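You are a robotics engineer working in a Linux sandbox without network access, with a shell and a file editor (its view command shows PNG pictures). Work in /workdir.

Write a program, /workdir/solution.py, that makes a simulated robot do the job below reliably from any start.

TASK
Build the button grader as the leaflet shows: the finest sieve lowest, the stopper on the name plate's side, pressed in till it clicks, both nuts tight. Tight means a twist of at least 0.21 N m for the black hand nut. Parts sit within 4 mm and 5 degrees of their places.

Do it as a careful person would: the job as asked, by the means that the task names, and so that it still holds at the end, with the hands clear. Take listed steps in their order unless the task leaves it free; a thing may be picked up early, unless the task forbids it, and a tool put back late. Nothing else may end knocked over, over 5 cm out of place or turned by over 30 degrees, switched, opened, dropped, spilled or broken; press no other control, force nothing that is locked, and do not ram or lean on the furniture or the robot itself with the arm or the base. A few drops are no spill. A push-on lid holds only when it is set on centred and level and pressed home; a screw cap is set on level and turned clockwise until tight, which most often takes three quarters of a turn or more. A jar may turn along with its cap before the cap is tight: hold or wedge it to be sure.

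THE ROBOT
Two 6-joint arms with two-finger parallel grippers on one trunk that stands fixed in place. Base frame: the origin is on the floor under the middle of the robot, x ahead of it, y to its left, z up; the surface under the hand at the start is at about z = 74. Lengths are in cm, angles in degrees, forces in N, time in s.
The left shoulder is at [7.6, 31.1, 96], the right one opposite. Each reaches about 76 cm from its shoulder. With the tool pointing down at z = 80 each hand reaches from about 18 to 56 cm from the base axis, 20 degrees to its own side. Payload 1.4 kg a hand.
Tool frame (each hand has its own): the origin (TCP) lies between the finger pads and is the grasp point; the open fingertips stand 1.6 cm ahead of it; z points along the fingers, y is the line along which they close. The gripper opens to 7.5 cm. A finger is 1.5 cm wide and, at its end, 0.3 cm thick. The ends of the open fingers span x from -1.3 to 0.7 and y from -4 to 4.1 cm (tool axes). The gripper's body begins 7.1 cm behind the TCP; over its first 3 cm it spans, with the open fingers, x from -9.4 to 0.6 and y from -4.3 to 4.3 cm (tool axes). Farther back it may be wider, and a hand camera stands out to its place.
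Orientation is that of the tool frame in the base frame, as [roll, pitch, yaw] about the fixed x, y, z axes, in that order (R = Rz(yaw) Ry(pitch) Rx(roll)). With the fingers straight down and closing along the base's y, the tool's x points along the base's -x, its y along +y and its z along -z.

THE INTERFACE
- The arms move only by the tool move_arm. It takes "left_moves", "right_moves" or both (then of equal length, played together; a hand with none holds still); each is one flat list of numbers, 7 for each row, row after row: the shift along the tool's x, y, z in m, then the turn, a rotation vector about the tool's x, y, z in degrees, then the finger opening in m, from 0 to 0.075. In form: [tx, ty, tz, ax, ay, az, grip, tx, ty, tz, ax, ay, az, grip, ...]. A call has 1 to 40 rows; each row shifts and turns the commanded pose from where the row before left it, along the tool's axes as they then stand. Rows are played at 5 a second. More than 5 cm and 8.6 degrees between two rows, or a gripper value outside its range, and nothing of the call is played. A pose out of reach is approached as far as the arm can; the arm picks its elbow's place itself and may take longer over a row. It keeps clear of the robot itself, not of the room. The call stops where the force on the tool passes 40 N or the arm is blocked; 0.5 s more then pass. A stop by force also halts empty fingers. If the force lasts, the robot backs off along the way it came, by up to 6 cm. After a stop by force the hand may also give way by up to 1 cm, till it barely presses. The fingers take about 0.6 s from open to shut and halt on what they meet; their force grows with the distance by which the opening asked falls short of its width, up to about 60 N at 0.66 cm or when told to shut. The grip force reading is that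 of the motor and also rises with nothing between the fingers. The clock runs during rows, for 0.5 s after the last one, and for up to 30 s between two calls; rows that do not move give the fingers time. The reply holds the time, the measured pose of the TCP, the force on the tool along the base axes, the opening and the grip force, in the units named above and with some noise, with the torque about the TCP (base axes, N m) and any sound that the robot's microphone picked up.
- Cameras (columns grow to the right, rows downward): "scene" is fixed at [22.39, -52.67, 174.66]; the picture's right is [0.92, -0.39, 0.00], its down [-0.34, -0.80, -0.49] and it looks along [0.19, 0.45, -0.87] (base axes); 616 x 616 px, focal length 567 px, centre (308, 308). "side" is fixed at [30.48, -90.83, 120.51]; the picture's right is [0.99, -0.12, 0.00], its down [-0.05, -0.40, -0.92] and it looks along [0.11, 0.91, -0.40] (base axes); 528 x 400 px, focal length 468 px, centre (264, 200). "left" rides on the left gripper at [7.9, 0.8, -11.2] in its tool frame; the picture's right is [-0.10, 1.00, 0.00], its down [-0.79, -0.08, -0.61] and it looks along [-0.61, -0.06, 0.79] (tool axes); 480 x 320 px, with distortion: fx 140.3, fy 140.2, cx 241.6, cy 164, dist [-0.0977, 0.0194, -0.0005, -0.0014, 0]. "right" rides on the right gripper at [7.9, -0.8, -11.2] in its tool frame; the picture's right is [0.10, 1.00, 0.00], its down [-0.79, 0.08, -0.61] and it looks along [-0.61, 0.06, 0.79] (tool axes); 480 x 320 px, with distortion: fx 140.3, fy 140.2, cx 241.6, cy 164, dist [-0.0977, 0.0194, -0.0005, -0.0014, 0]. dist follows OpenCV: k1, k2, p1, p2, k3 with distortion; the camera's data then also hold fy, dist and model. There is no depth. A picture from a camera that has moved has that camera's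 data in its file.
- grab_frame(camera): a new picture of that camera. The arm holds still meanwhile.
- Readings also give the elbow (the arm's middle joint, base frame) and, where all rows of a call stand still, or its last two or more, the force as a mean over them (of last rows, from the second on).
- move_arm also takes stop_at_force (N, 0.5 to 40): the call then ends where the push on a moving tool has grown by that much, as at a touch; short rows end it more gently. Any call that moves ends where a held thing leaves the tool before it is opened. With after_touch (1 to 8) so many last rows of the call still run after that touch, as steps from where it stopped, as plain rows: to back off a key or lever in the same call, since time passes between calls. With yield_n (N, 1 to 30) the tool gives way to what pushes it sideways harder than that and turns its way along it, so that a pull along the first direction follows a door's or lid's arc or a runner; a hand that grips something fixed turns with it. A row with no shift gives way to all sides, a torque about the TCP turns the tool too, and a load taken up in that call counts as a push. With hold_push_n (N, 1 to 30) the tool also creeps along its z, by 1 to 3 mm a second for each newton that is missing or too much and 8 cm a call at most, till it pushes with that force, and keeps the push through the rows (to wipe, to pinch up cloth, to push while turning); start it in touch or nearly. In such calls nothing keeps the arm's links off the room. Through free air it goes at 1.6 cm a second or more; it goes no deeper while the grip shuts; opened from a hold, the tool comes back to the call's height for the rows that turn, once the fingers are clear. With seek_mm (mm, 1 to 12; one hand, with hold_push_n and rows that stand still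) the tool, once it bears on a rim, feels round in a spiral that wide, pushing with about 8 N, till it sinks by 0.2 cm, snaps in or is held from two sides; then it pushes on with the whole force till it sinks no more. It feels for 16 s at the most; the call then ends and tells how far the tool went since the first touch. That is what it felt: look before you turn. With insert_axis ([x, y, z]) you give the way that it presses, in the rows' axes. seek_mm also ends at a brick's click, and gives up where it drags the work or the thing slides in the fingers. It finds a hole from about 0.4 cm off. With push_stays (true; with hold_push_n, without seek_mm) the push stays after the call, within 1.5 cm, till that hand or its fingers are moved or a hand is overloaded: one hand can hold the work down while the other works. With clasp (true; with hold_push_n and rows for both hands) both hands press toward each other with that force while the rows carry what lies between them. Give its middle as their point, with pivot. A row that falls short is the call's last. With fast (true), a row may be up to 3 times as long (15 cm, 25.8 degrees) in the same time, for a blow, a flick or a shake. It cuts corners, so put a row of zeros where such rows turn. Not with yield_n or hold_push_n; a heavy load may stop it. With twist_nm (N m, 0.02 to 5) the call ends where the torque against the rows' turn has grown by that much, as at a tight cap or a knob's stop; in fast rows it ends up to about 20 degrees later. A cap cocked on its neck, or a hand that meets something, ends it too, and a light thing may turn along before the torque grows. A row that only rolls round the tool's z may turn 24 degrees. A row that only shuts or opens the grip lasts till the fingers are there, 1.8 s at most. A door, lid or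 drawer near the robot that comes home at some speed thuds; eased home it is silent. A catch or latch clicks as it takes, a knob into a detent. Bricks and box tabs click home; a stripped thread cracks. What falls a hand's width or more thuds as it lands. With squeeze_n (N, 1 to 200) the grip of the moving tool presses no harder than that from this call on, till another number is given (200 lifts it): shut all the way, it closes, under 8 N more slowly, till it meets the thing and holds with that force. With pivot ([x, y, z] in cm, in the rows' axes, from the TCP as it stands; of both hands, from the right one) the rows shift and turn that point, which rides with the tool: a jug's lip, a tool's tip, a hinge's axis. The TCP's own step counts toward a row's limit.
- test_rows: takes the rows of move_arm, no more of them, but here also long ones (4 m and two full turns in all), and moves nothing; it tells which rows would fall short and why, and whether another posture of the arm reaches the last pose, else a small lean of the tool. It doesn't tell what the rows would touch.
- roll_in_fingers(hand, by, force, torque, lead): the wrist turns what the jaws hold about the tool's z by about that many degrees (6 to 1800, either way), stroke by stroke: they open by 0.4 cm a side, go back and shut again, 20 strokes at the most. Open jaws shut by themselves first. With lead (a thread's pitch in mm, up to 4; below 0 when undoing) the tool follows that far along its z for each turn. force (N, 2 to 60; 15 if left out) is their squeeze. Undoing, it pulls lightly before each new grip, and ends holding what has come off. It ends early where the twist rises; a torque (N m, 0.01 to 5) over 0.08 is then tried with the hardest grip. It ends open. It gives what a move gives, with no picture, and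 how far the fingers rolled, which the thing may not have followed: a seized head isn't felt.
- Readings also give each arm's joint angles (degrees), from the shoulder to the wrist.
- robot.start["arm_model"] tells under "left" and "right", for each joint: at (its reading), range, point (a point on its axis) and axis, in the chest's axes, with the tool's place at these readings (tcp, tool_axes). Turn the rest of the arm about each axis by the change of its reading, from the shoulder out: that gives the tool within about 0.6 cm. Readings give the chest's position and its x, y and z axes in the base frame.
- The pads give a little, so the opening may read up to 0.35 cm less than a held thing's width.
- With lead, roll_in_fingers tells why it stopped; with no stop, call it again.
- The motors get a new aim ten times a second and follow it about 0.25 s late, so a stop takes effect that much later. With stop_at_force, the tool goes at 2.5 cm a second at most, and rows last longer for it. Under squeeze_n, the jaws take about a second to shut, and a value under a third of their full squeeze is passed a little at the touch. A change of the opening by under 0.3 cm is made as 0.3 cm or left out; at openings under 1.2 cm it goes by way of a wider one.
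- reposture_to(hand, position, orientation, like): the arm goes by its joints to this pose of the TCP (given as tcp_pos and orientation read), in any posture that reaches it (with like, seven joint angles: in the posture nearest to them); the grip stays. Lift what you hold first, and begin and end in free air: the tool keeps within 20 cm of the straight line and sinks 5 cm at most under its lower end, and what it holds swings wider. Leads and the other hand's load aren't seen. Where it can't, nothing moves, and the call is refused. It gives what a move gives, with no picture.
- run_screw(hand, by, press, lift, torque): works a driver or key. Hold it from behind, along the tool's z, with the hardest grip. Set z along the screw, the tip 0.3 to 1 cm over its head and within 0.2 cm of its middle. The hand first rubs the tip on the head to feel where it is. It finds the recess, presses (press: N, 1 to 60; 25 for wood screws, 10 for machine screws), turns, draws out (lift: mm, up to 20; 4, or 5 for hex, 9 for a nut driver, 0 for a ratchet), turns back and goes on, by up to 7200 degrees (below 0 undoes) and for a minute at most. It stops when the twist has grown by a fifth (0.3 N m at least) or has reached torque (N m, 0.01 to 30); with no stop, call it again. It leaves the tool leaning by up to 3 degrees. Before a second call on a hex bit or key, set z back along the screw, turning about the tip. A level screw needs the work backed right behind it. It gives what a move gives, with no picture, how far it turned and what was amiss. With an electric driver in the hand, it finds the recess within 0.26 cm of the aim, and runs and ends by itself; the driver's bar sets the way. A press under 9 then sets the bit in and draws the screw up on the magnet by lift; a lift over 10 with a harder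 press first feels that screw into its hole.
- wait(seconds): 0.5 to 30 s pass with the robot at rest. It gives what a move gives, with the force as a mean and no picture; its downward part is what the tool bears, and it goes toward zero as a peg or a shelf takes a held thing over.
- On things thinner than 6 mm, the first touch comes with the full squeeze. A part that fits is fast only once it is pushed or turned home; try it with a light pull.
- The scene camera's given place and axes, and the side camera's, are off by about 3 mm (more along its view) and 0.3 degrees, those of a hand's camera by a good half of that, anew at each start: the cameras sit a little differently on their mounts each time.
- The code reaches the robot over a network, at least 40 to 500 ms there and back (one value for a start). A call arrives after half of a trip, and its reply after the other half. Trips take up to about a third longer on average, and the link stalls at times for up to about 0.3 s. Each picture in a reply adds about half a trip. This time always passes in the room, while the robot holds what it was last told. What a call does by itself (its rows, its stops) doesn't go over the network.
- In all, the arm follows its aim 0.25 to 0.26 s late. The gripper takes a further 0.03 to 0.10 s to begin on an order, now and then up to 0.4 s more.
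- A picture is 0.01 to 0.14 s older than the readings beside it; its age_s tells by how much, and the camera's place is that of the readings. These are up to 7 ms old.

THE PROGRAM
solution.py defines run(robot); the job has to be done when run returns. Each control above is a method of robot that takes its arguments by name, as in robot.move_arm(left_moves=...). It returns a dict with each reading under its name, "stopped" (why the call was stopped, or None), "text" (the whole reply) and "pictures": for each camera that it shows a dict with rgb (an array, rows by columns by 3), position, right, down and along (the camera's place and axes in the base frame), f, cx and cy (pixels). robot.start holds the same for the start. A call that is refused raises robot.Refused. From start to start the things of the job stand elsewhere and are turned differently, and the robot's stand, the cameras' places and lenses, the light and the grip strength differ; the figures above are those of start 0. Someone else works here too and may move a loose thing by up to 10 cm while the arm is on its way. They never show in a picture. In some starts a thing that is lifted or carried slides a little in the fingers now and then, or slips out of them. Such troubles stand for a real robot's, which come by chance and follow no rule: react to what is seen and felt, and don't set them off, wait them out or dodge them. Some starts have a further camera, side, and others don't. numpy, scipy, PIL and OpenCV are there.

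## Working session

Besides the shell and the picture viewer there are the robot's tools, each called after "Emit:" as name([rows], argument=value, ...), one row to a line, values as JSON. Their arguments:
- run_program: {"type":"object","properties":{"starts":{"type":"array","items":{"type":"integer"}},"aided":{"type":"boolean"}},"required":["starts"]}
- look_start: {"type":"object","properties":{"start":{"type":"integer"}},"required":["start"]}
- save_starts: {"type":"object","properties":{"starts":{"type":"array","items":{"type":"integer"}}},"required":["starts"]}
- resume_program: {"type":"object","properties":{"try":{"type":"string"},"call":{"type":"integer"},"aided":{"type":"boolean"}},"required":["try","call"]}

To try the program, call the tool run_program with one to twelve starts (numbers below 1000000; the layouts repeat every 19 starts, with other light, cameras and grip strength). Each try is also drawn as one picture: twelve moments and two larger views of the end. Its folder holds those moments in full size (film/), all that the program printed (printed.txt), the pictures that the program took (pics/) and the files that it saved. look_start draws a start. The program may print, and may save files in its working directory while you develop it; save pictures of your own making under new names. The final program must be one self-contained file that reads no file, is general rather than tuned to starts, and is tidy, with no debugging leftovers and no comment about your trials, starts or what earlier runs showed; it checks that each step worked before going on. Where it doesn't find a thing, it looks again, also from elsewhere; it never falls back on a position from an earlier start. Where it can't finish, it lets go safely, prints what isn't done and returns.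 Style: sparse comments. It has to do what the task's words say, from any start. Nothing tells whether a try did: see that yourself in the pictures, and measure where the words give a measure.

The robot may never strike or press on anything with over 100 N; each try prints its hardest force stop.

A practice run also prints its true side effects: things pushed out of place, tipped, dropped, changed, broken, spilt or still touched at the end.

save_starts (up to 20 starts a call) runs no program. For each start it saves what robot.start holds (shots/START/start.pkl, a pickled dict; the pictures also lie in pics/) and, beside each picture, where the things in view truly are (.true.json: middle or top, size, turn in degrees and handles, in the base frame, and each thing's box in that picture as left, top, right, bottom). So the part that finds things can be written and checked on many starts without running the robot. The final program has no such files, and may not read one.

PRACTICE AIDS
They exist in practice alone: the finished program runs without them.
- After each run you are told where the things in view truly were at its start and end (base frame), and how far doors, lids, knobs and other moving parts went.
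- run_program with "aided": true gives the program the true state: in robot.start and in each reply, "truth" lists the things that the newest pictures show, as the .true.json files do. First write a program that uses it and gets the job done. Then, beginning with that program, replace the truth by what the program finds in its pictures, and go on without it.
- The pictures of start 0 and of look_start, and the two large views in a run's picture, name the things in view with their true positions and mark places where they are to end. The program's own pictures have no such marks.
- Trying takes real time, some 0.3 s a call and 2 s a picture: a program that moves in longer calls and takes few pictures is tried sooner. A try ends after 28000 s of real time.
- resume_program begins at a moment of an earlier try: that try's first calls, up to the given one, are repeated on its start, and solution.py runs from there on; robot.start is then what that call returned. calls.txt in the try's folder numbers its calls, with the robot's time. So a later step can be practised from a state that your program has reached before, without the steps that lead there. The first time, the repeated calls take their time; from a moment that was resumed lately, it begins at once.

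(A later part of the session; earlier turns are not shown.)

```bash
cd /workdir; cat src/d_vision.py src/e_find.py
```

```text
# ---------------------------------------------------------------- fitting shapes to pictures

OPPONENT = np.array([[1 / 3, 1 / 3, 1 / 3], [1.2, -1.2, 0], [-0.75, -0.75, 1.5]])


def tones(rgb):
    """Lightness, redness and blueness, in which a change of light is only a shift."""
    return np.log(np.maximum(rgb, 0) + 12.0) @ OPPONENT.T


def shade(paint, slope):
    return SIDE_TONE[paint] + (TOP_TONE - SIDE_TONE)[paint] * np.clip(slope, 0, 1)[..., None]


def likeness(tone, paint, slope=1.0):
    return np.exp(-0.5 * (((tone - shade(paint, np.asarray(slope))) / TONE_SPREAD[paint]) ** 2).sum(-1))


def camera_pose(picture):
    u, _, vt = np.linalg.svd(np.c_[picture["right"], picture["down"], picture["along"]])
    return pose(picture["position"], u @ vt)


class View:
    def __init__(self, picture, camera):
        self.camera, self.light, self.robot = camera, np.zeros(3), []
        self.rgb = np.asarray(picture["rgb"], np.float32)
        self.focal = np.array([picture["f"], picture.get("fy", picture["f"])])
        self.centre = np.array([picture["cx"], picture["cy"]]) - 0.5
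        self.dist = np.asarray(picture.get("dist", np.zeros(5)), float)

    def lens(self, Q):
        x = np.clip(Q[..., :2] / np.maximum(Q[..., 2:], 1e-3), -9, 9)
        a, b, k = x[..., :1], x[..., 1:], self.dist
        r = a * a + b * b
        skew = np.concatenate([2 * k[2] * a * b + k[3] * (r + 2 * a * a), k[2] * (r + 2 * b * b) + 2 * k[3] * a * b], -1)
        return (x * (1 + k[0] * r + k[1] * r * r + k[4] * r ** 3) + skew) * self.focal + self.centre

    def project(self, P):
        return self.lens(apply(inv(self.camera.W), P))

    def inside(self, uv):
        return ((uv > 3) & (uv < np.array(self.rgb.shape[1::-1]) - 4)).all(-1)

    def pixels(self, uv):
        uv = uv.astype(np.float32)
        return cv2.remap(self.rgb, uv[..., 0], uv[..., 1], cv2.INTER_CUBIC, borderMode=cv2.BORDER_REPLICATE)

    def sample(self, P):
        """The tones at a grid of points in the room, and which of them lie in the picture."""
        Q = apply(inv(self.camera.W), P)
        uv = self.lens(Q)
        return tones(self.pixels(uv)) - self.light, self.inside(uv) & (Q[..., 2] > 1.5)

    def rays(self, step):
        """A point on the line of sight of every so many pixels."""
        uv = grid(np.arange(0.0, self.rgb.shape[0], step), np.arange(0.0, self.rgb.shape[1], step), 0)[..., 1::-1]
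        x = cv2.undistortPoints(((uv - self.centre) / self.focal).reshape(-1, 1, 2), np.eye(3), self.dist)[:, 0]
        return apply(self.camera.W, np.c_[x, np.ones(len(x))]).reshape(*uv.shape[:2], 3)

    def expect(self, P, scene):
        """Distance, paint and slope of what the picture should show in the direction of each point."""
        eye = self.camera.W[:3, 3]
        return [x.reshape(P.shape[:-1]) for x in cast(eye, unit(P.reshape(-1, 3) - eye), scene + self.robot)]

    def bare_table(self, P, scene):
        return self.expect(P, scene)[1] == PAINT["table"]

    def measure_light(self, scene):
        self.light = np.zeros(3)
        P = grid(np.arange(33.0, 63), np.arange(-48.0, 56), TABLE)
        tone, shown = self.sample(P)
        tone = tone[shown & self.bare_table(P, scene)]
        self.light = np.median(tone, 0) if len(tone) > 30 else np.median(tones(self.rgb[:100]), (0, 1))

    def prefers(self, scene, other, body):
        """By how much the colours round a body agree better with one scene than with another, and on how many pixels."""
        eye, middle, s = self.camera.W[:3, 3], apply(body.W, body.shape.middle), np.linspace(-1, 1, 60)
        P = middle + grid(s, s, 0) @ np.linalg.svd((middle - eye)[None])[2][::-1] * body.shape.radius
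        tone, shown = self.sample(P)
        (_, paint, slope), (_, paint2, slope2) = self.expect(P[shown], scene), self.expect(P[shown], other)
        gain = (likeness(tone[shown], paint, slope) - likeness(tone[shown], paint2, slope2))[paint != paint2]
        area = (self.focal[0] * body.shape.radius / 30 / norm(middle - eye)) ** 2
        return np.array([gain.sum(), len(gain)]) * area


def grid(xs, ys, z):
    return np.stack(np.broadcast_arrays(xs[:, None], ys[None], float(z)), -1)


def cast(eye, rays, scene):
    """Distance, paint and upward slope of the face that each ray meets first."""
    depth = np.where(rays[:, 2] < -1e-3, (TABLE - eye[2]) / np.minimum(rays[:, 2], -1e-3), 1e4)
    paint, slope = np.zeros(len(rays), int), np.ones(len(rays))
    for body in scene:
        W, shape = body.W, body.shape
        origin, local = apply(inv(W), eye), rays @ W[:3, :3]
        middle = shape.middle - origin
        near = np.flatnonzero(middle @ middle - (local @ middle) ** 2 < shape.radius ** 2)
        for normals, offsets, own in shape.solids if len(near) else ():
            rate = local[near] @ normals.T + 1e-12
            crossing = (offsets - normals @ origin) / rate
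            entries = np.where(rate < 0, crossing, -1e9)
            entry = entries.max(1)
            hit = (entry > 0) & (entry < depth[near]) & (entry < np.where(rate > 0, crossing, 1e9).min(1))
            k = near[hit]
            depth[k], paint[k], slope[k] = entry[hit], own, normals[entries[hit].argmax(1)] @ W[2, :3]
    return depth, paint, slope


class Edges:
    """Points on the edges of bodies that a view should show, and the like edges near them in its picture."""

    def __init__(self, view, bodies, scene, reach):
        self.view, self.bodies = view, bodies
        lens = view.camera.W
        eye, found = lens[:3, 3], []
        for k, body in enumerate(bodies):
            shape, W = body.shape, body.W
            sight = apply(inv(W), eye) - shape.points
            a, b = (sight * shape.face_a).sum(1) > 0, (sight * shape.face_b).sum(1) > 0
            chosen = np.flatnonzero((a != b) | (a & b & ((shape.face_a * shape.face_b).sum(1) < 0.5)))
            local, step = shape.points[chosen], shape.steps[chosen] @ W[:3, :3].T
            P = apply(W, local)
            uv = view.project(P)
            run = view.project(P + 0.1 * step) - uv
            keep = view.inside(uv) & ((P - eye) @ lens[:3, 2] > 1.5) & (shape.rank[chosen] < norm(run) * 4)
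            found.append(np.c_[np.full(len(P), k), local, P, step, uv, unit(run)[:, ::-1] * (-1, 1)][keep])
        owner, local, P, step, uv, across = np.split(np.vstack(found), (1, 4, 7, 10, 12), 1)
        side = unit(np.cross(P - eye, step))
        scale = ((view.project(P + 0.01 * side) - uv) * across).sum(1) / 0.01 + 1e-9
        half = 0.5 * side / scale[:, None]
        depth, paint, slope = view.expect(np.array([P - half, P + half]), scene)
        expected = shade(paint, slope)
        contrast, rod = expected[1] - expected[0], (paint == PAINT["rod"]).sum(0) == 1
        keep = (depth.min(0) > norm(P - eye) - 0.25 - 3 / np.abs(scale)) & ((norm(contrast) > 0.12) | rod) \
            & (paint != PAINT["robot"]).all(0)
        self.owner, self.local, self.uv, self.across = owner[keep, 0].astype(int), local[keep], uv[keep], across[keep]
        self.match = np.zeros(keep.sum())
        if keep.any():
            self.search(contrast[keep], paint[:, keep], rod[keep], reach)

    def search(self, contrast, paint, rod, reach):
        s = np.arange(-reach - 2, reach + 2.01, 0.5)
        across = self.across[:, None]
        line, along = self.uv[:, None] + s[:, None] * across, across[..., ::-1] * (1, -1)
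        profile = sum(self.view.pixels(line + k * along) for k in (-0.8, 0, 0.8)) / 3
        steep, tone, s = norm(profile[:, 4:-2] - profile[:, 2:-4]), tones(profile), s[4:-4]
        weight = np.where(SHINY[paint].any(0)[:, None, None], (0.3, 1, 1), 1.0)
        seen, wanted = (tone[:, 7:-1] - tone[:, 1:-7]) * weight, contrast[:, None] * weight
        agreement = (unit(seen) * unit(wanted)).sum(-1)
        in_shadow = np.where((paint[0] == paint[1])[:, None], -0.7 * agreement, -1)
        like = np.clip((np.maximum(agreement, in_shadow) - 0.35) / 0.45, 0, 1) \
            * np.clip((norm(seen) / (norm(wanted) + 1e-6) - 0.12) / 0.33, 0, 1)
        before, here, after = steep[:, :-2], steep[:, 1:-1], steep[:, 2:]
        quality = np.where(rod[:, None], 0.6, like) * np.clip((here - 3) / 12, 0, 1) * ((here > before) & (here >= after))
        offset = s + 0.25 * np.clip((before - after) / np.minimum(before - 2 * here + after, -1e-6), -1, 1)
        best = np.argsort(-quality * (1 - 0.3 * np.abs(s) / reach), 1)[:, :3]
        self.offset, self.quality = np.take_along_axis(offset, best, 1), np.take_along_axis(quality, best, 1)

    def equations(self, spread):
        """For each body: normal equations for its motion against the camera."""
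        if not len(self.owner):
            return
        W = np.array([body.W for body in self.bodies])[self.owner]
        P = np.einsum("nij,nj->ni", W[:, :3, :3], self.local) + W[:, :3, 3]
        uv = self.view.project(P[:, None] + 0.01 * np.eye(4)[:, 1:])
        x = ((uv - self.uv[:, None]) * self.across[:, None]).sum(-1)
        gradient, error = (x[:, 1:] - x[:, :1]) / 0.01, x[:, :1] - self.offset
        belief = self.quality * np.exp(-0.5 * (error / spread) ** 2)
        weight = self.quality * belief / (belief.sum(1, keepdims=True) + 0.25) / (1.6 * spread) ** 2
        self.match = (np.minimum(2 * self.quality, 1) * np.exp(-0.5 * error ** 2)).max(1)
        rows = np.c_[gradient, np.cross(P, gradient)]
        for k in np.unique(self.owner):
            own = self.owner == k
            yield self.bodies[k], rows[own].T @ (rows * weight.sum(1)[:, None])[own], rows[own].T @ (weight * error).sum(1)[own]

    def support(self, body):
        """How many edge points of the body should show, and how many of them do."""
        own = self.owner == self.bodies.index(body)
        return np.array([own.sum(), self.match[own].sum()])


class Belief:
    """A Kalman filter over the places of all things and the errors of arms and cameras."""

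    def __init__(self):
        self.slots, self.cov = {}, np.zeros((0, 0))

    def reset(self, body, sigma):
        if body not in self.slots:
            self.slots[body] = slice(len(self.cov), len(self.cov) + body.size)
            self.cov = np.pad(self.cov, (0, body.size))
        self.loosen(body, sigma, 0.0)

    def loosen(self, body, sigma, keep=1.0, about=None):
        """Adds doubt along and about the body's axes, or those of another body."""
        k, ways = self.slots[body], np.diag(sigma)
        if about:
            ways = np.linalg.solve(body.motion(), about.motion()) @ ways
        self.cov[k] *= keep
        self.cov[:, k] *= keep
        self.cov[k, k] += ways @ ways.T

    def coupling(self, body, other, motions):
        J = np.zeros((6, len(self.cov)))
        for sign, chain in ((1, body.chain()), (-1, other.chain() if other else ())):
            for link in chain:
                if link in self.slots:
                    if link not in motions:
                        motions[link] = link.motion()
                    J[:, self.slots[link]] += sign * motions[link]
        return J

    def doubt(self, body, other=None):
        """Standard deviations of a body's pose against another, in its own axes."""
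        J = np.linalg.solve(body.motion(), self.coupling(body, other, {}))
        return np.sqrt(np.abs(np.diag(J @ self.cov @ J.T)))

    def shift(self, x):
        for body, k in self.slots.items():
            if np.abs(x[k]).max() > 1e-9:
                body.nudge(x[k])

    def fit(self, views, bodies, scene, reaches):
        """Moves everything till the edges of the bodies lie on those in the pictures; returns their support."""
        n = len(self.cov)
        moved, eye, slack = np.zeros(n), np.eye(n), np.diag(np.square([0.015] * 3 + [0.1] * 3))
        for reach in reaches:
            edges = [Edges(view, bodies, scene, reach) for view in views]
            for spread in np.geomspace(0.7 * reach, max(0.2 * reach, 0.5), 4):
                H, g, motions = np.zeros((n, n)), np.zeros(n), {}
                for seen in edges:
                    for body, A, b in seen.equations(spread):
                        J = self.coupling(body, seen.view.camera, motions)
                        wanted, got = seen.support(body)
                        trust = 1.0 if reach > reaches[-1] else np.clip(got / wanted / 0.2 - 1, 0, 1)
                        soften = trust * np.linalg.inv(np.eye(6) + A @ motions[body] @ slack @ motions[body].T)
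                        H, g = H + J.T @ soften @ A @ J, g + J.T @ soften @ b
                total = self.cov @ np.linalg.solve(eye + H @ self.cov, H @ moved - g)
                self.shift(total - moved)
                moved = total
        cov = np.linalg.solve(eye + self.cov @ H, self.cov)
        self.cov, self.edges = (cov + cov.T) / 2, edges
        return {body: sum(seen.support(body) for seen in edges) for body in bodies}


# ---------------------------------------------------------------- finding things

# Height of the top face, its paints, and the turn after which it looks the same.
LOOKS = dict({kind: (3.0, (kind,), 90) for kind in TRAYS}, white=(3.0, ("white", "floor"), 90),
             base=(3.3, ("walnut", "frame"), 180), lid=(1.8, ("pine", "handle"), 180), bar=(1.2, ("bar",), 180),
             stopper=(2.1, ("orange",), 1), nut=(1.6, ("nut", "brass"), 1), buffer=(1.0, ("rubber",), 1))


@functools.lru_cache(None)
def stencils(kind, yaw, cell):
    """Seen from above: the weights of each paint of a thing, then of the table round it."""
    n = int((norm(SHAPES[kind].high[:2]) + 1.5) / cell)
    P, eye = grid(np.arange(-n, n + 1) * cell, np.arange(-n, n + 1) * cell, TABLE), np.array([0, 0, 3e3])
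    paint = cast(eye, unit(P.reshape(-1, 3) - eye), [Body(flat(0, 0, TABLE, yaw), kind=kind)])[1].reshape(P.shape[:2])
    away = cv2.distanceTransform((paint == 0).astype(np.uint8), cv2.DIST_L2, 3) * cell
    masks = [paint == PAINT[name] for name in LOOKS[kind][1]] + [(away > 0.35) & (away < 1.25)]
    return np.float32([mask[::-1, ::-1] / mask.sum() for mask in masks])


def resemblance(view, kind, P, cell):
    """For each point of a grid: how much the picture looks like a thing there, at which yaw, and the view's say."""
    _, paints, period = LOOKS[kind]
    tone, shown = view.sample(P)
    size = [fft.next_fast_len(n + 64, True) for n in shown.shape]
    maps = fft.rfft2(np.float32([likeness(tone, PAINT[name]) * shown for name in paints + ("table",)]).round(3), size)
    best, turn = np.zeros((2,) + shown.shape)
    for yaw in range(0, period, 6 if kind == "bar" else 10):
        weights = stencils(kind, yaw, cell)
        n = weights.shape[1] // 2
        *fills, margin = fft.irfft2(maps * fft.rfft2(weights, size), size)[:, n:n + P.shape[0], n:n + P.shape[1]]
        score = fills[0] * (0.5 + fills[-1] if len(fills) > 1 else 1) * (0.15 + margin)
        best, turn = np.maximum(best, score), np.where(score > best, yaw, turn)
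    return best, turn, shown * (view.focal[0] / norm(P - view.camera.W[:3, 3])) ** 2


def candidates(views, kind, others, count):
    """Likely places of a kind of thing, each with the view that shows it; those on which the views agree come first."""
    cell = 0.45 if SHAPES[kind].radius > 3 else 0.3
    P = grid(np.arange(10, 92, cell), np.arange(-62, 82, cell), TABLE + LOOKS[kind][0])
    scores, turns, says = np.stack([resemblance(view, kind, P, cell) for view in views], 1)
    for body in others:
        scores[:, (np.abs(apply(inv(body.W), P)[..., :2]) < body.shape.high[:2] + 0.5).all(-1)] = 0
    agreed = (says * [cv2.dilate(score, np.ones((9, 9))) for score in scores]).sum(0) / (says.sum(0) + 5)
    found = []
    for view, score, turn in zip(views, scores * agreed, turns):
        for _ in range(count):
            k = np.unravel_index(score.argmax(), score.shape)
            if score[k] > 0.003:
                found.append((score[k], view, flat(*P[k][:2], TABLE, turn[k])))
            score[norm(P - P[k]) < 1 + SHAPES[kind].high[1]] = 0
    return [entry[1:] for entry in sorted(found, key=lambda entry: -entry[0])]


def unexplained(view, kind, scene, table):
    """For every other pixel: the depth of the known scene, and how much better a kind of thing suits its colour."""
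    tone, P, eye = tones(view.rgb[::2, ::2]) - view.light, view.rays(2), view.camera.W[:3, 3]
    depth, paint, slope = view.expect(P, scene)
    own = np.max([likeness(tone, PAINT[name], s) for name in LOOKS[kind][1] for s in (0, 0.5, 1)], 0)
    own *= lookup(table, eye + unit(P - eye) * depth[..., None]) > 0
    return depth, cv2.GaussianBlur(own - likeness(tone, paint, slope), (3, 3), 0)


def tumbled(views, kind, still, table, start):
    """Poses at any height and lean in which a thing covers unexplained colour, bred from random ones near the start."""
    shape, random = SHAPES[kind], np.random.default_rng(len(still))
    core = random.uniform(shape.low, shape.high, (3000, 3))
    core = core[np.any([(core @ normals.T < offsets - 0.15).all(1) for normals, offsets, paint in shape.solids
                        if list(PAINTS)[paint] in LOOKS[kind][1]], 0)][:70]
    charts = [(view, *unexplained(view, kind, still, table)) for view in views]

    def worth(places, turns):
        P = places[:, None] + core @ turns.transpose(0, 2, 1)
        total = -20 * np.maximum(TABLE - P[..., 2], 0)
        for view, depth, gain in charts:
            uv = view.project(P)
            v, u = np.moveaxis(np.clip(np.round(uv[..., ::-1] / 2).astype(int), 0, np.array(gain.shape) - 1), -1, 0)
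            total += gain[v, u] * view.inside(uv) * (norm(P - view.camera.W[:3, 3]) < depth[v, u] + 0.5)
        return total.mean(1) - 0.1 * np.maximum(norm(places[:, :2] - start[:2]) - 15, 0)

    def turning(count, sigma):
        return Rotation.from_rotvec(random.normal(0, sigma, (count, 3)), degrees=True).as_matrix()

    places = np.c_[random.normal(start[:2], 8, (30000, 2)), TABLE + np.minimum(random.exponential(5, 30000), 24)]
    turns = turning(30000, (22, 22, 0)) @ turning(30000, (0, 0, 180))
    values = np.concatenate([worth(places[k:k + 3000], turns[k:k + 3000]) for k in range(0, 30000, 3000)])
    best = np.argsort(-values)[:60]
    places, turns, values = places[best], turns[best], values[best]
    for sigma in np.geomspace(2, 0.15, 30):
        near = np.repeat(places, 30, 0) + random.normal(0, sigma * 0.6, (1800, 3))
        turned = turning(1800, 6 * sigma) @ np.repeat(turns, 30, 0)
        brood = worth(near, turned).reshape(60, 30)
        better, child = brood.max(1) > values, np.arange(60) * 30 + brood.argmax(1)
        places[better], turns[better], values[better] = near[child[better]], turned[child[better]], brood.max(1)[better]
    found = []
    for k in np.argsort(-values):
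        if all(norm(places[k] - W[:3, 3]) + 0.1 * norm(rotvec(turns[k].T @ W[:3, :3])[:2]) > 2 for W in found):
            found.append(pose(places[k], turns[k]))
    return found[:5]
```

```bash
cd /workdir; cat src/f_arm.py src/g_world.py
```

```text
# ---------------------------------------------------------------- an arm with soft, sticking joints

STICKING = np.array([0.42, 0.65, 0.5, 0.38, 0.35, 0.36])
JITTER = np.array([0.1, 0.18, 0.24, 0.2, 0.14, 0.12])
JOINT_SETS = np.array(list(itertools.product((0, 1), repeat=6)))
STIFFNESS = np.radians([80, 80, 80, 10, 10, 10])
BACKLASH = 0.18
WEIGHTS = dict(dict.fromkeys(TRAYS, 1.2), lid=1.0, bar=1.2)
WOBBLE = np.array([0.08] * 3 + [0.15] * 3)
STRIDE = np.array([2.6, 2.6, 2.2, 6.5, 5.0, 5.0])
ARM_BALLS = [(1, (0, 0, 20), 4.5), (2, (0, 0, 0), 5.0), (2, (3, 0, 3), 4.7)] + [(2, (x, 0, 6), 4.2) for x in range(6, 23, 3)] \
    + [(2, (24.5, 0, 6), 4.8), (3, (3.7, 0, 0), 4.2), (3, (4, 0, 3.5), 4.2), (3, (7.4, 0, 3.5), 4.2), (4, (0, 0, 0), 4.2)]


@functools.lru_cache(None)
def tool_balls(width):
    """Balls (x, y, z, radius) that fill the gripper and its camera."""
    balls = [(-4.4, 0, z, 3.4) for z in (-12, -15)] + [(0.5, 0, -12.5, 1.6), (3, 0, -13, 1.5), (5.5, 0, -13, 1.5)]
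    balls += [(8.5, y, -12, 1.7) for y in (-0.8, 0.8)]
    balls += [(x, y, -8.5, 1.5) for x in (-8.1, -5.6, -3.2, -0.7) for y in (-2.9, -1, 1, 2.9)]
    for z, r in ((1.35, 0.25), (0.3, 0.35), (-1, 0.5), (-2.4, 0.7), (-4, 0.95), (-5.8, 1.15)):
        far = max(-1.3 - 1.2 * (1.6 - z), -9.4) + r
        balls += [(x, s * (width / 2 + r), z, r) for x in np.linspace(far, 0.7 - r, 2 + int(-far / 2)) for s in (1, -1)]
    return np.array(balls)


def read_pose(reply, name):
    return pose(reply[name + "_tcp_pos"], Rotation.from_euler("xyz", reply[name + "_orientation"], degrees=True).as_matrix())


class Arm:
    def __init__(self, name, belief, start):
        self.name, self.belief, self.side = name, belief, 1 if name == "left" else -1
        self.origin = pose(np.round(start["chest position"]) + (6, 30 * self.side, 0))
        self.shoulder = Body(self.origin @ twist(np.array([0, 0, 0, 0, -0.8, 0])))
        self.linkage = Linkage(self.shoulder)
        self.hand = Body(parent=self.linkage)
        self.command = read_pose(start, name)
        self.camera = Body(inv(self.command) @ camera_pose(start["pictures"][name]), self.hand)
        belief.reset(self.shoulder, (1.2, 0.4, 0.3, 0.3, 0.6, 0.3))
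        belief.reset(self.linkage, (0.4, 0.5, 0.7, 3, 2, 3, 0, 0.03, 0.03, 0.2, 0.4, 0))
        belief.reset(self.hand, WOBBLE)
        belief.reset(self.camera, [0.17] * 3 + [0.2] * 3)
        self.linkage.set(joint_angles(inv(self.origin) @ self.command))
        self.pushing, self.grip, self.last_grip, self.held, self.failed = np.zeros(6), 7.5, 7.5, None, []
        self.forget()
        self.read(start)

    def read(self, reply, route=()):
        """Takes in a reply; the first joint's link trails its motor by a backlash."""
        before = self.linkage.q
        q = joint_angles(inv(self.origin) @ read_pose(reply, self.name))
        turn = before[0]
        if len(route):
            turn = route[-1][0]
        q[0] = np.clip(turn, q[0] - BACKLASH, q[0] + BACKLASH)
        keep = np.exp(-norm(q - before) / 25 - 0.1 * (len(route) > 0))
        self.hand.T = twist(keep * untwist(self.hand.T))
        self.belief.loosen(self.hand, WOBBLE * np.sqrt(1 - keep ** 2), keep)
        self.linkage.set(q)
        self.width, self.torque = reply[self.name + "_gripper_width"], np.array(reply[self.name + "_torque"])
        self.hand.shape = gripper_shape(round(self.width, 1))

    @property
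    def place(self):
        return coordinates(self.hand.W)

    @property
    def lag(self):
        """How far the joints stand behind their command."""
        return joint_angles(inv(self.origin) @ self.command) - self.linkage.q

    def rough_angles(self, T):
        return joint_angles(inv(self.shoulder.W) @ T @ inv(self.hand.T))

    def angles(self, T):
        """The joint readings at which the tool is truly at T."""
        return self.linkage.read_angles(self.rough_angles(T))

    def jacobian(self, point):
        """Shift of a point that rides on the tool, and turn, for a degree of each joint."""
        motion = self.linkage.motion()[:, :6]
        return np.vstack([motion[:3] + np.cross(motion[3:].T, point).T, np.degrees(motion[3:])])

    def lead_for(self, q, force):
        """By how much the command must lead each joint for the tool to bear its load and push with this force."""
        frames = np.array(link_frames(q))
        axes, points = frames[np.arange(6), :3, AXES], frames[:6, :3, 3]
        moments = np.cross(frames[6, :3, 3] - points, force)
        if self.held:
            moments += np.cross(apply(frames[6], self.held.T[:3, 3]) - points, WEIGHTS.get(self.held.kind, 0.15) * UP)
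        return (axes * moments).sum(1) / 100 / STIFFNESS

    def trim(self, T, weights):
        """Joint angles that come near T by moving only the joints that gain more than they jitter, and the error now."""
        J = self.jacobian((self.held or self.hand).W[:3, 3]) * np.array(weights)[:, None]
        error = J @ (self.angles(T) - self.linkage.q)
        some = J * JOINT_SETS[:, None]
        steps = np.linalg.solve(some.transpose(0, 2, 1) @ some + 5e-4 * np.eye(6), (error @ some)[..., None])[..., 0]
        cost = norm(steps @ J.T - error) ** 2 + 5e-4 * norm(steps) ** 2 + JOINT_SETS @ (norm(J.T) * JITTER) ** 2
        return self.linkage.q + steps[cost.argmin()], norm(error)

    def frames(self, q):
        return [self.shoulder.W @ frame for frame in link_frames(self.linkage.true_angles(q))]

    def balls(self, q, width, load=None):
        frames, tool = self.frames(q), tool_balls(round(width, 1))
        if load is not None:
            tool = np.vstack([tool, np.c_[load, np.zeros(len(load))]])
        links = np.stack([frames[k][..., :3, :] @ np.r_[centre, 1] for k, centre, _ in ARM_BALLS], -2)
        hand = np.einsum("...ij,nj->...ni", frames[-1][..., :3, :3], tool[:, :3]) + frames[-1][..., None, :3, 3]
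        return np.concatenate([links, hand], -2), np.r_[[ball[2] for ball in ARM_BALLS], tool[:, 3]]

    def route(self, places, pace=1.0):
        """Joint angles, row by row, along straight legs through the places."""
        here, route = self.place, []
        for there in places:
            count = int(1.3 * norm((there - here) / STRIDE) / pace) + 1
            s = np.arange(1, count + 1) / count
            s -= 0.1 * np.sin(2 * np.pi * s) * (count > 3)
            route += list(self.angles(tool_poses(here + s[:, None] * (there - here))))
            here = there
        return route

    def rows(self, route, force):
        """Rows whose command leads each joint by as much as it sticks; a joint that is to stay is not led."""
        rows = [[0] * 6 + [self.grip / 100]] * 2 * (self.grip != self.last_grip)
        last, self.pushing, self.last_grip = self.linkage.q, np.zeros(6), self.grip
        for q in route:
            self.pushing = np.clip(self.pushing + (q - last) / 0.12, -1, 1)
            self.force += unit(force - self.force) * min(norm(force - self.force), 3.0)
            aim = q + self.lead[:, 0] + self.pushing * self.lead[:, 1] + self.lead_for(q, self.force)
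            target, last = self.origin @ link_frames(np.clip(aim, LOWEST - 1.5, HIGHEST + 1.5))[-1], q
            step = untwist(inv(self.command) @ target)
            for left in range(int(max(norm(step[:3]) / 4.5, norm(step[3:]) / 8)) + 1, 0, -1):
                step = untwist(inv(self.command) @ target) / left
                rows.append([*step[:3] / 100, *step[3:], self.grip / 100])
                self.command = self.command @ twist(step)
        return rows

    def forget(self):
        """The lead that each joint needs has a steady part and one against the way it moves."""
        self.lead, self.lead_cov, self.force = np.c_[np.zeros(6), STICKING], np.zeros((6, 2, 2)), np.zeros(3)
        self.unsettle(3, 0.7)

    def unsettle(self, steady, sticking=0.0):
        self.lead_cov += np.diag([steady, sticking]) ** 2 * JITTER[:, None, None] ** 2

    def learn(self, before):
        """After a move through free air: a Kalman step on the leads."""
        moved = self.linkage.q - before
        self.unsettle(min(0.3 + 0.05 * norm(moved), 2.5), min(0.08 + 0.01 * norm(moved), 0.5))
        way = np.where(np.abs(self.pushing) > 0.95, self.pushing * (moved * self.pushing > -0.05),
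                       np.sign(moved) * (np.abs(moved) > 0.25) * (norm(moved) < 3))
        shown = np.c_[np.abs(way), way]
        link = np.einsum("jab,jb->ja", self.lead_cov, shown)
        gain = link / ((link * shown).sum(1) + JITTER ** 2)[:, None]
        surprise = self.lag - self.lead_for(self.linkage.q, self.force) - (self.lead * shown).sum(1)
        self.lead += gain * np.clip(surprise, -1.5, 1.5)[:, None]
        self.lead_cov -= gain[:, :, None] * link[:, None]
        self.lead = np.c_[np.clip(self.lead[:, 0], -2.5, 2.5), np.clip(self.lead[:, 1], 0.5 * STICKING, 1.7 * STICKING)]


# ---------------------------------------------------------------- the room as the robot knows it

FLAT = np.array([1, 1, 0.02, 0.1, 0.1, 3])
FREE = np.array([1, 1, 1, 4, 4, 4])
WIDE, NARROW = (20, 12, 7, 4, 2.5), (8, 4, 2.5)
MISTAKES = dict(bar=(pose((2.5, 0, 0)), pose((-2.5, 0, 0))), lid=(flat(0, 0, 0, 90), flat(0, 0, 0, -90)))
Fit = collections.namedtuple("Fit", "score merit thing")
MAP_X, MAP_Y = np.arange(0.0, 100), np.arange(-70.0, 90)
# The shelf that carries the arms.
SHELF_EDGE, SHELF_TOP = 16.0, 85.6
SHELF = Body(shape=Shape(hulls=[list(itertools.product((0, SHELF_EDGE), (-43, 43), (79.6, SHELF_TOP)))]))


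class World:
    def __init__(self, robot):
        self.robot, self.belief, self.things, self.views = robot, Belief(), [], []
        self.arms = {name: Arm(name, self.belief, robot.start) for name in HANDS}
        self.cameras = {name: arm.camera for name, arm in self.arms.items()}
        for name, picture in robot.start["pictures"].items():
            if name not in self.cameras:
                self.cameras[name] = Body(camera_pose(picture))
                self.belief.reset(self.cameras[name], (0.4, 0.4, 0.7, 0.35, 0.35, 0.35))
        self.table = self.tall = self.support = None
        self.lost = {}

    @property
    def scene(self):
        return self.things + [arm.hand for arm in self.arms.values()] + [SHELF]

    @property
    def standing(self):
        return [thing for thing in self.things if thing.parent is None or thing.parent.kind == "base"]

    def all(self, kind):
        return [thing for thing in self.things if thing.kind == kind]

    def other(self, arm):
        return self.arms["left" if arm.name == "right" else "right"]

    def hang(self, thing, parent, W, sigma):
        thing.parent, thing.T = parent, W if parent is None else inv(parent.W) @ W
        self.belief.reset(thing, sigma)

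    def look(self, *names):
        """Takes pictures and fits all known things to them; returns the views and each thing's support."""
        views = [View(self.robot.grab_frame(camera=name)["pictures"][name], self.cameras[name]) for name in names]
        self.support = {}
        if self.things:
            doubt = max(self.belief.doubt(view.camera, self.things[0])[3:].max() for view in views)
            self.support = self.belief.fit(views, self.things, self.scene, WIDE if doubt > 1.2 else NARROW)
        for name, view in zip(names, views):
            view.measure_light(self.scene)
            self.views.append((name, view, view.camera.W, {arm: (arm.linkage.q, arm.hand.shape) for arm in self.arms.values()}))
        del self.views[:-20]
        return views, self.support

    def recall(self, count):
        """The last views with the grippers as they then stood; those of the survey are placed anew."""
        recalled = []
        for name, view, W, postures in self.views[-count:]:
            hands = {arm.name: Body(arm.frames(q)[-1], shape=shape) for arm, (q, shape) in postures.items()}
            if self.table is None:
                W = hands[name].W @ self.cameras[name].T if name in hands else self.cameras[name].W
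            view = copy.copy(view)
            view.camera, view.robot = Body(W), [*hands.values(), SHELF]
            recalled.append(view)
        return recalled

    def judge(self, kind, W, views, still, free=False):
        """The best fit that begins at W or at a place easily mistaken for it."""
        fits = [fit_alone(Body(W, kind=kind), views, still, free)]
        if fits[0].score > 0.5:
            fits += [fit_alone(Body(fits[0].thing.W @ T, kind=kind), views, still, free) for T in MISTAKES.get(kind, ())]
        return max(fits, key=lambda fit: fit.merit + 0.1 * (fit is fits[0]))

    def has_rival(self, thing):
        """Whether the last view shows the thing better at another place."""
        views, still = self.recall(1), [other for other in self.standing if other is not thing]
        own = self.judge(thing.kind, thing.W, views, still)
        off = inv(own.thing.W) @ thing.W
        if norm(off[:3, 3]) > 0.8 or thing.kind == "lid" and abs(yaw_of(off)) > 45:
            return True
        rivals = [self.judge(thing.kind, W, views, still) for _, W in candidates(views, thing.kind, still, 2)
                  if norm((W - thing.W)[:3, 3]) < 14]
        return any(rival.score > max(own.score + 0.1, 1) and norm((rival.thing.W - own.thing.W)[:3, 3]) > 0.6 for rival in rivals)

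    def turn_round(self, thing, views):
        """Settles which way round the name plate or the lid's hole is."""
        turned = Body(thing.W @ flat(0, 0, 0, 180), kind=thing.kind)
        still = [other for other in self.standing if other is not thing]
        if sum(view.prefers(still + [turned], still + [thing], thing)[0] for view in views) > 0:
            self.hang(thing, None, turned.W, 0.2 * freedom(thing))

    def flat_fits(self, kind, views):
        fits, still = [], self.standing
        for first, W in candidates(views, kind, still, 3):
            if all(norm((W - fit.thing.W)[:3, 3]) > 2 or fit.score < 1 for fit in fits):
                fits.append(self.judge(kind, W, sharpest(views, W, first), still))
                if len(fits) == 10 or sum(fit.score > 1.5 for fit in fits) == KIT[kind] - len(self.all(kind)):
                    break
        return fits

    def free_fit(self, kind, views, lost, more):
        """The best fit for a thing that was lost, and may have come to rest there or on other things near by."""
        still, places, random = self.standing, [lost] + more, np.random.default_rng(len(views))
        if SHAPES[kind].radius > 3:
            places += tumbled(sharpest(views, flat(*lost[:2, 3], TABLE)), kind, still, self.table, lost[:3, 3])
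        fits = [self.judge(kind, W, sharpest(views, W), still, True) for W in places]
        for k in range(24 * (SHAPES[kind].radius > 3)):
            W = sorted(fits, key=lambda fit: -fit.merit)[k % 3].thing.W @ twist(random.normal(0, FREE * (1.3, 1.3, 1, 2, 2, 1)))
            fits.append(fit_alone(Body(W, kind=kind), sharpest(views, W), still, True))
        W = max(fits, key=lambda fit: fit.merit).thing.W
        return self.judge(kind, flat(*W[:2, 3], TABLE, yaw_of(W)) if on_table(W) else W, sharpest(views, W), still, not on_table(W))

    def search(self, kinds, count, least=1.0):
        """Looks in the last views for the missing things of these kinds."""
        views = self.recall(count)
        for kind in (kind for kind in kinds if len(self.all(kind)) < KIT[kind]):
            fits = sorted(self.flat_fits(kind, views), key=lambda fit: -fit.merit)
            if kind in self.lost and not (fits and fits[0].score > 1.5):
                large = SHAPES[kind].radius > 3
                free = self.free_fit(kind, views, self.lost[kind], [fit.thing.W for fit in fits[:2] if large])
                fits = [free] if large else fits + [free]
            for score, _, thing in fits:
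                twins = self.all(kind)
                if score > least and len(twins) < KIT[kind] and all(norm((thing.W - twin.W)[:3, 3]) > 2 for twin in twins):
                    self.things.append(thing)
                    self.belief.reset(thing, 0.7 * freedom(thing))
                    if kind in ("base", "lid"):
                        self.turn_round(thing, views)

    def map_table(self):
        """Where the bare table is, and how far each spot is from tall things behind the work."""
        P = grid(MAP_X, MAP_Y, TABLE)
        yes, no = np.zeros((2,) + P.shape[:2])
        for view in self.recall(len(self.views)):
            tone, shown = view.sample(P)
            weight = shown * view.bare_table(P, self.things) / norm(P - view.camera.W[:3, 3]) ** 2
            like = likeness(tone * (0.7, 1, 1), PAINT["table"]) > 0.25
            yes, no = yes + weight * like, no + weight * ~like
        table = yes > 0.6 * no
        for thing in self.things:
            table |= (np.abs(apply(inv(thing.W), P)[..., :2]) < thing.shape.high[:2] + 0.5).all(-1)
        foreign = cv2.morphologyEx(np.uint8(~table), cv2.MORPH_OPEN, np.ones((6, 6)))
        self.table = cv2.distanceTransform(1 - foreign, cv2.DIST_L2, 5) - 1
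        self.tall = cv2.distanceTransform(1 - foreign * (P[..., 0] > 50), cv2.DIST_L2, 5) - 0.5


def on_table(W):
    return W[2, 3] < TABLE + 0.6 and lean_of(W) < 3


def freedom(thing):
    return (FLAT if on_table(thing.W) else FREE) * (1, 1, 1, 1, 1, 1.5 * (thing.shape.radius > 3))


def fit_alone(thing, views, still, free):
    """Fits a proposed thing, flat or free to lean; its score is over 1 where edges and colours both agree."""
    own, scene, edges = Belief(), still + [thing], np.zeros(2)
    own.reset(thing, 2 * (FREE if free else FLAT) * (1, 1, 1, 1, 1, 1.5 * (thing.shape.radius > 3)))
    for k, some in enumerate([views] if free else [[view] for view in views]):
        own.loosen(thing, 0.15 * FLAT)
        edges += own.fit(some, [thing], scene, (4, 2.5) if k else (10, 6, 4, 2.5))[thing]
    colours = sum(view.prefers(scene, still, thing) for view in views)
    scores = edges[1] / (edges[0] + 8) / 0.45, colours[0] / (colours[1] + 10) / 0.2
    return Fit(min(scores), 2 * scores[0] + min(scores[1], 2), thing)


def sharpest(views, W, first=None):
    return sorted(views, key=lambda view: blur(view, W) * (view is not first))[:4]


def blur(view, W):
    """Centimetres to a pixel at a place; huge where the view does not hold it."""
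    Q = apply(inv(view.camera.W), W[:3, 3])
    return norm(Q) / view.focal[0] if Q[2] > 2 and view.inside(view.lens(Q)) else 1e3


def lookup(chart, P):
    i, j = (np.clip(np.round(P[..., k] - axis[0]).astype(int), 0, len(axis) - 1) for k, axis in enumerate((MAP_X, MAP_Y)))
    return chart[i, j]
```

```bash
cd /workdir; cat src/h_plan.py src/i_moves.py
```

```text
# ---------------------------------------------------------------- planning

TRUNK = [(np.eye(4), (0, SHELF_EDGE, 43, 1.2, 79.3, SHELF_TOP + 0.8))] + [(pose((0, y, 0)), (6, 0, 0, 6.5, 85, 104)) for y in (30, -30)]
# Width of the place where a thing is held, and the opening that goes round it.
WIDTHS = dict({kind: (0.8, 2.8) for kind in TRAYS}, lid=(2.1, 4.2), bar=(2.2, 4.2), buffer=(2.15, 4.0),
              nut=(2.9, 4.8), stopper=(2.95, 4.8))
Grasp = collections.namedtuple("Grasp", "T family opening width cost skew", defaults=[0])


def hold(x, y, tip, heading, tilt):
    """The tool pose whose pads meet the upright line at (x, y) and reach down to the height tip."""
    across = -0.3 + 0.016 * tilt
    drop = ((0.7 if tilt > 0 else -1.3) - across) * np.sin(np.radians(tilt))
    return tool_poses((x, y, tip + drop, heading, tilt, 0)) @ pose((-across, 0, -1.6))


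def askew(T, angle):
    return pose(T[:3, 3], rot(angle * UP) @ T[:3, :3]) if angle else T


def over(T, height):
    """Tool poses drawn up: straight, or along the fingers where these lean away from the camera."""
    T = T.copy()
    T[..., :3, 3] += height * np.where(T[..., 2:3, 0] > 0.1, T[..., :3, 2] / T[..., 2:3, 2], UP)
    return T


@functools.lru_cache(None)
def grasps(kind):
    """Ways to hold a thing; those of one family differ only by a turn that leaves the thing the same."""
    found, (width, opening) = [], WIDTHS[kind]
    for tilt in range(-30, 56, 5):
        cost = (max(abs(tilt - 12) - 8, 0) / 14) ** 2
        if kind in TRAYS:
            for way, s, quarter in itertools.product((1, -1), (-3, -1.5, 0, 1.5), range(4)):
                T = flat(0, 0, 0, 90 * quarter) @ hold(s, 5.29 * way, max(1.25, 0.07 * tilt - 1.9), 0, tilt)
                found.append(Grasp(T, (tilt, way, s), opening, width, cost + 0.1 * s * s))
        elif kind == "lid":
            for way, s in itertools.product((0, 180), (-1.5, 0, 1.5)):
                found.append(Grasp(flat(0, 0, 0, way) @ hold(s, 0, 1.7, 0, tilt), (tilt, way, s), opening, width, cost + 0.1 * s * s))
            found += [Grasp(hold(0, 0, 1.7, way, tilt), (tilt, way), 7.5, 5.9, cost + 1) for way in (90, -90)]
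        elif kind == "bar":
            for way, s in itertools.product((0, 180), (-4, -2, 0, 2)):
                found.append(Grasp(flat(0, 0, 0, way) @ hold(s, 0, 0.15, 0, tilt), (tilt, s), opening, width, cost + 0.08 * s * s))
        else:
            tip = dict(buffer=0.15, nut=0.4, stopper=1.05)[kind]
            found += [Grasp(hold(0, 0, tip, heading, tilt), tilt, opening, width, cost) for heading in range(0, 360, 10)]
    return found


def load_points(kind, in_hand):
    shape = SHAPES[kind]
    return apply(in_hand, shape.points[shape.rank < 80 / len(shape.points)])


def shortfall(value, need, want):
    return np.where(value < need, np.inf, np.clip((want - value) / (want - need), 0, 1) ** 2)


def slack(q):
    return np.minimum(q - LOWEST, HIGHEST - q).min(-1)


class Planner:
    """Judges the poses of one arm among the things that stand round it."""

    def __init__(self, world, arm, things=None, neighbour=True):
        self.world, self.arm = world, arm
        things = [thing for thing in world.things if thing.parent is not arm.hand] if things is None else things
        blocks = TRUNK + [(thing.W, block) for thing in things for block in BLOCKS[thing.kind]]
        if neighbour:
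            other = world.other(arm)
            centres, radii = other.balls(other.linkage.q, other.width)
            chosen = (radii > 3) | (np.arange(len(radii)) % 3 == 0)
            blocks += [(pose(c), (0, 0, 0, r + 0.7, -r - 0.5, r + 0.5)) for c, r in zip(centres[chosen], radii[chosen])]
        self.frames = np.float32([inv(W @ pose((b[0], 0, (b[4] + b[5]) / 2))) for W, b in blocks])
        self.sizes = np.float32([(b[1], b[2], (b[5] - b[4]) / 2, b[3]) for _, b in blocks])

    def distances(self, P, chosen=slice(None)):
        frames, sizes = self.frames[chosen], self.sizes[chosen]
        local = (np.float32(P) @ frames[:, :3, :3].reshape(-1, 3).T).reshape(len(P), -1, 3) + frames[:, :3, 3]
        x, y, z = np.moveaxis(np.abs(local) - sizes[:, :3], -1, 0)
        side = np.hypot(np.maximum(x, 0), np.maximum(y, 0)) + np.minimum(np.maximum(x, y), 0) - sizes[:, 3]
        return np.hypot(np.maximum(side, 0), np.maximum(z, 0)) + np.minimum(np.maximum(side, z), 0)

    def room(self, q, width, load=None, berth=0.0):
        """For each posture the least distance to things, to the table, and to what stands tall behind the work."""
        centres, radii = self.arm.balls(q, width, load)
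        radii[:len(ARM_BALLS)] += berth
        near = self.distances(centres[:, ::7].reshape(-1, 3)).min(0) < 11
        near[0] = True
        gaps = self.distances(centres.reshape(-1, 3), near).min(1).reshape(len(q), -1) - radii
        floor = (centres[..., 2] - radii - TABLE)
        tall = np.maximum(lookup(self.world.tall, centres) - radii, floor - 28) if self.world.tall is not None else floor + 9
        return gaps.min(1), floor, tall.min(1)

    def pose_costs(self, width, *stages):
        """How awkward each of several short moves is; a stage holds one pose of each."""
        T = np.stack(stages, 1)
        cost = np.full(len(T), np.inf)
        usable = np.flatnonzero(slack(self.arm.rough_angles(T)).min(1) > -6)
        q = self.arm.angles(T[usable])
        cost[usable] = 6 * shortfall(slack(q).min(1), 0, 14) + np.square(q[:, 0, 4:] / (55, 100)).sum(1)
        eye, tip = T.mean(1)[:, :3] @ self.arm.camera.T[:, 3], T[:, 0, :3, 3]
        sight = eye[:, 0] + (tip - eye)[:, 0] * np.maximum(eye[:, 2] - SHELF_TOP, 0) / np.maximum((eye - tip)[:, 2], 0.1)
        cost += 6 * shortfall(np.where(tip[:, 2] < SHELF_TOP, sight, 99), SHELF_EDGE, SHELF_EDGE + 2)
        for failed in self.arm.failed:
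            cost += 8 * np.exp(-norm((coordinates(T[:, 0]) - failed) / (4, 4, 4, 25, 15, 99)) ** 2)
        q, usable = q[np.isfinite(cost[usable])], np.flatnonzero(np.isfinite(cost))
        for k in range(0, len(usable), 60):
            gap, floor, tall = self.room(q[k:k + 60].reshape(-1, 6), width)
            awkward = 8 * shortfall(gap, 0.15, 1.3) + 8 * shortfall(floor[:, :len(ARM_BALLS) + 7].min(1), 0.3, 1.5) + 20 * shortfall(tall, -9, 2)
            cost[usable[k:k + 60]] += awkward.reshape(-1, len(stages)).max(1)
        return cost

    def path(self, goal, width, load=None):
        """Places to pass on a clear way to the goal."""
        for effort in range(4):
            places = self.search(goal, width, load, effort)
            if len(places):
                return places
        raise NoWay(f"no clear way for the {self.arm.name} hand")

    def search(self, goal, width, load, effort):
        """The shortest way through a random graph whose legs are checked when they are first wanted."""
        start, scale = self.arm.place, np.array([1, 1, 1, 5, 3, 2])

        def cost_of(places, need):
            q = self.arm.angles(tool_poses(places))
            gap, floor, tall = self.room(q, width, load, 1.0 - effort / 3)
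            gap = np.minimum(gap, floor.min(1))
            return 6 * shortfall(gap, need, 3.0) + shortfall(slack(q), spare, 6) + 30 * shortfall(tall, -9, 3), gap

        spare = min(0, slack(self.arm.linkage.q) - 1)
        ends = np.array([start, goal])
        need = np.minimum(cost_of(ends, -9)[1] - 0.15, 1.0)
        random = np.random.default_rng(effort)
        share = random.uniform(-0.1, 1.1, (260, 1)) + random.normal(0, 0.2, (260, 6))
        nodes = start + share * (goal - start) + random.normal((0, 0, 4, 0, 0, 0), (8, 8, 5, 15, 6, 0), (260, 6))
        near = [end + (-back * np.cos(np.radians(end[3] * turn)), -back * np.sin(np.radians(end[3] * turn)), up, 0, 0, 0)
                for end in ends for up in (0, 3, 7, 13) for back, turn in ((0, 0), (6, 0), (13, 0), (6, 1), (13, 1))]
        close = np.repeat(ends, 150 * effort, 0)
        close += random.normal((0, 0, 2, 0, 0, 0), (5, 5, 3, 12, 8, 0), close.shape) * random.uniform(0.3, 2, (len(close), 1))
        nodes = np.vstack([near, random.permutation(np.vstack([nodes, close]))])
        if load is not None and effort < 2:
            nodes[:, 4:] = (start + goal)[4:] / 2
        nodes = np.vstack([ends, nodes[cost_of(nodes, 1.2 - 0.2 * effort)[0] < 3 + 3 * effort][:150 + 70 * effort]])
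        lengths = norm((nodes[:, None] - nodes) / scale)
        costs, checked = lengths + 5, np.zeros(lengths.shape, bool)
        for attempt in range(1200):
            total, previous = dijkstra(costs * np.where(checked, 1, 1.15 + attempt / 150), indices=1, return_predecessors=True)
            if np.isinf(total[0]):
                break
            way = [0]
            while way[-1] != 1:
                way.append(previous[way[-1]])
            legs = [leg for leg in zip(way, way[1:]) if not checked[leg]]
            if not legs:
                return nodes[way[1:]]
            for a, b in legs:
                places = np.linspace(nodes[a], nodes[b], int(lengths[a, b] / 1.2) + 3)
                least = np.min([0.3 * norm(places[:, :3] - end[:3]) + own for end, own in zip(ends, need)], 0)
                costs[a, b] = costs[b, a] = costs[a, b] + 1.2 * cost_of(places, np.minimum(least, 1.0 - 0.2 * effort))[0].sum()
                checked[a, b] = checked[b, a] = True
        return []

    def grasp_costs(self, kind, W, rise, skews=(0,)):
        """For each family of grasps its best member on a thing at W, with the cost; a skewed grip turns the thing."""
        options, best = [grasp._replace(skew=skew, opening=min(grasp.opening + abs(skew) / 20, 7.5))
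                         for grasp in grasps(kind) for skew in skews], {}
        for opening in {grasp.opening for grasp in options}:
            some = [grasp for grasp in options if grasp.opening == opening]
            T = W @ np.array([askew(grasp.T, grasp.skew) for grasp in some])
            for grasp, cost in zip(some, self.pose_costs(opening, T, over(T, rise))):
                cost += grasp.cost + (grasp.skew / 12) ** 2
                if cost < best.get(grasp.family, (np.inf,))[0]:
                    best[grasp.family] = (cost, grasp)
        return best

    def stroke_costs(self, W, rise):
        """For each tilt the grasp from which a nut at W turns clockwise best, with the cost and the angle."""
        options, best = grasps("nut"), {}
        T = W @ np.array([grasp.T for grasp in options])
        costs = self.pose_costs(options[0].opening, T, raised(T, rise)).reshape(-1, 36)
        for steps in range(3, 12):
            worst = np.max([np.roll(costs, k, 1) for k in range(steps + 1)], 0).ravel()
            for grasp, cost in zip(options, worst + 10 * shortfall(steps, 2, 12)):
                if cost + grasp.cost < best.get(grasp.family, (np.inf,))[0]:
                    best[grasp.family] = (cost + grasp.cost, grasp, 10 * steps)
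        return best

    def clear(self, kind, W):
        """Whether a thing at W would stand free on the table."""
        P = apply(W, SHAPES[kind].points[SHAPES[kind].points[:, 2] < 3.1][::3])
        return self.distances(P).min() > 2.2 and lookup(self.world.table, P).min() > 2


# ---------------------------------------------------------------- moving

# Places of the left hand from which it surveys the table; the right hand's are mirrored.
SURVEY = ((24, 30, 101, 0, 6), (31, 11, 103, -35, 12), (40, 17, 103, -80, 22), (52, 27, 102, -5, 36),
          (40, 40, 101, 75, 16), (33, 50, 99, 15, 8))
REST = (24, 42, 100, 5, 8)
# What errors in x, y, z and about them count for.
EVEN = (1, 1, 0.7, 0.08, 0.08, 0.1)


def mirrored(arm, place):
    return np.r_[place, 0] * (1, arm.side, 1, arm.side, 1, 1)


class Mover:
    def __init__(self, robot):
        self.robot, self.world = robot, World(robot)
        self.arms, self.belief = self.world.arms, self.world.belief

    def play(self, routes, free=True, force=(0, 0, 0), **options):
        """Plays each arm's route of joint angles; free says that the hands touch nothing."""
        before = {arm: arm.linkage.q for arm in routes}
        rows = {arm: arm.rows(route, force) for arm, route in routes.items()}
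        count = max(map(len, rows.values())) + 1
        for arm, own in rows.items():
            own += [[0] * 6 + [arm.grip / 100]] * (count - len(own))
        for k in range(0, count, 40):
            moves = {arm.name + "_moves": np.ravel(own[k:k + 40]).tolist() for arm, own in rows.items()}
            reply = self.robot.move_arm(**moves, **options)
            if reply["stopped"]:
                break
        self.reply = reply
        for arm in self.arms.values():
            arm.read(reply, routes.get(arm, ()))
        for arm in routes:
            if reply["stopped"]:
                arm.command = read_pose(reply, arm.name)
                arm.forget()
            elif free and len(routes[arm]):
                arm.learn(before[arm])
        if reply["stopped"] and not ("twist_nm" in options and "torque" in reply["stopped"]):
            raise Trouble(f"a move was stopped: {reply['stopped']}")
        if "leant on" in reply["text"]:
            raise Trouble("an arm touched something")

    def grip(self, arm, opening, squeeze=200):
        arm.grip = opening
        self.world.views.clear()
        self.play({arm: []}, squeeze_n=squeeze)
        width = opening
        for _ in range(3):
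            if abs(arm.width - width) < 0.1:
                break
            width = arm.width
            self.play({arm: []})

    def reach(self, arm, T, within=0.15, weights=EVEN):
        """Goes straight to a pose near by and corrects till the tool is there."""
        if arm.trim(T, weights)[1] > 0.8:
            self.slide(arm, T, 0.4)
        for _ in range(5):
            q, error = arm.trim(T, weights)
            if error < within or np.allclose(q, arm.linkage.q):
                break
            if error > 2.5:
                raise Trouble(f"the {arm.name} hand is held back")
            self.play({arm: [q]})

    def travel(self, arm, T, opening=None):
        load = None if arm.held is None else load_points(arm.held.kind, arm.held.T)
        width = arm.width if opening is None else max(arm.width, opening)
        places = Planner(self.world, arm).path(coordinates(T), width, load)
        arm.grip = arm.grip if opening is None else opening
        self.play({arm: arm.route(places, 1.0 if load is None else 0.7)})

    def slide(self, arm, T, pace=0.4, free=True):
        self.play({arm: arm.route([coordinates(T)], pace)}, free)

    def rest(self, arm):
        if norm(arm.place - mirrored(arm, REST)) > 6:
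            self.travel(arm, tool_poses(mirrored(arm, REST)))

    def survey(self):
        world = self.world
        large = [kind for kind in KIT if SHAPES[kind].radius > 3 and kind != "bar"]
        world.look("scene")
        world.search(large, 1)
        for arm in self.arms.values():
            clear = arm.place + (-2, 0, max(0, 101 - arm.place[2]), 0, 0, 0)
            self.play({arm: arm.route([clear, mirrored(arm, SURVEY[0])])})
        for arm in self.arms.values():
            for place in SURVEY:
                self.play({arm: arm.route([mirrored(arm, place)])})
                world.look(arm.name)
                if len(world.things) < 3:
                    world.search(large, 1)
            self.play({arm: arm.route([mirrored(arm, REST)])})
        world.look("scene")
        world.search(KIT, 13)
        for thing in world.all("base") + world.all("lid"):
            world.turn_round(thing, world.recall(13))
        world.map_table()
```

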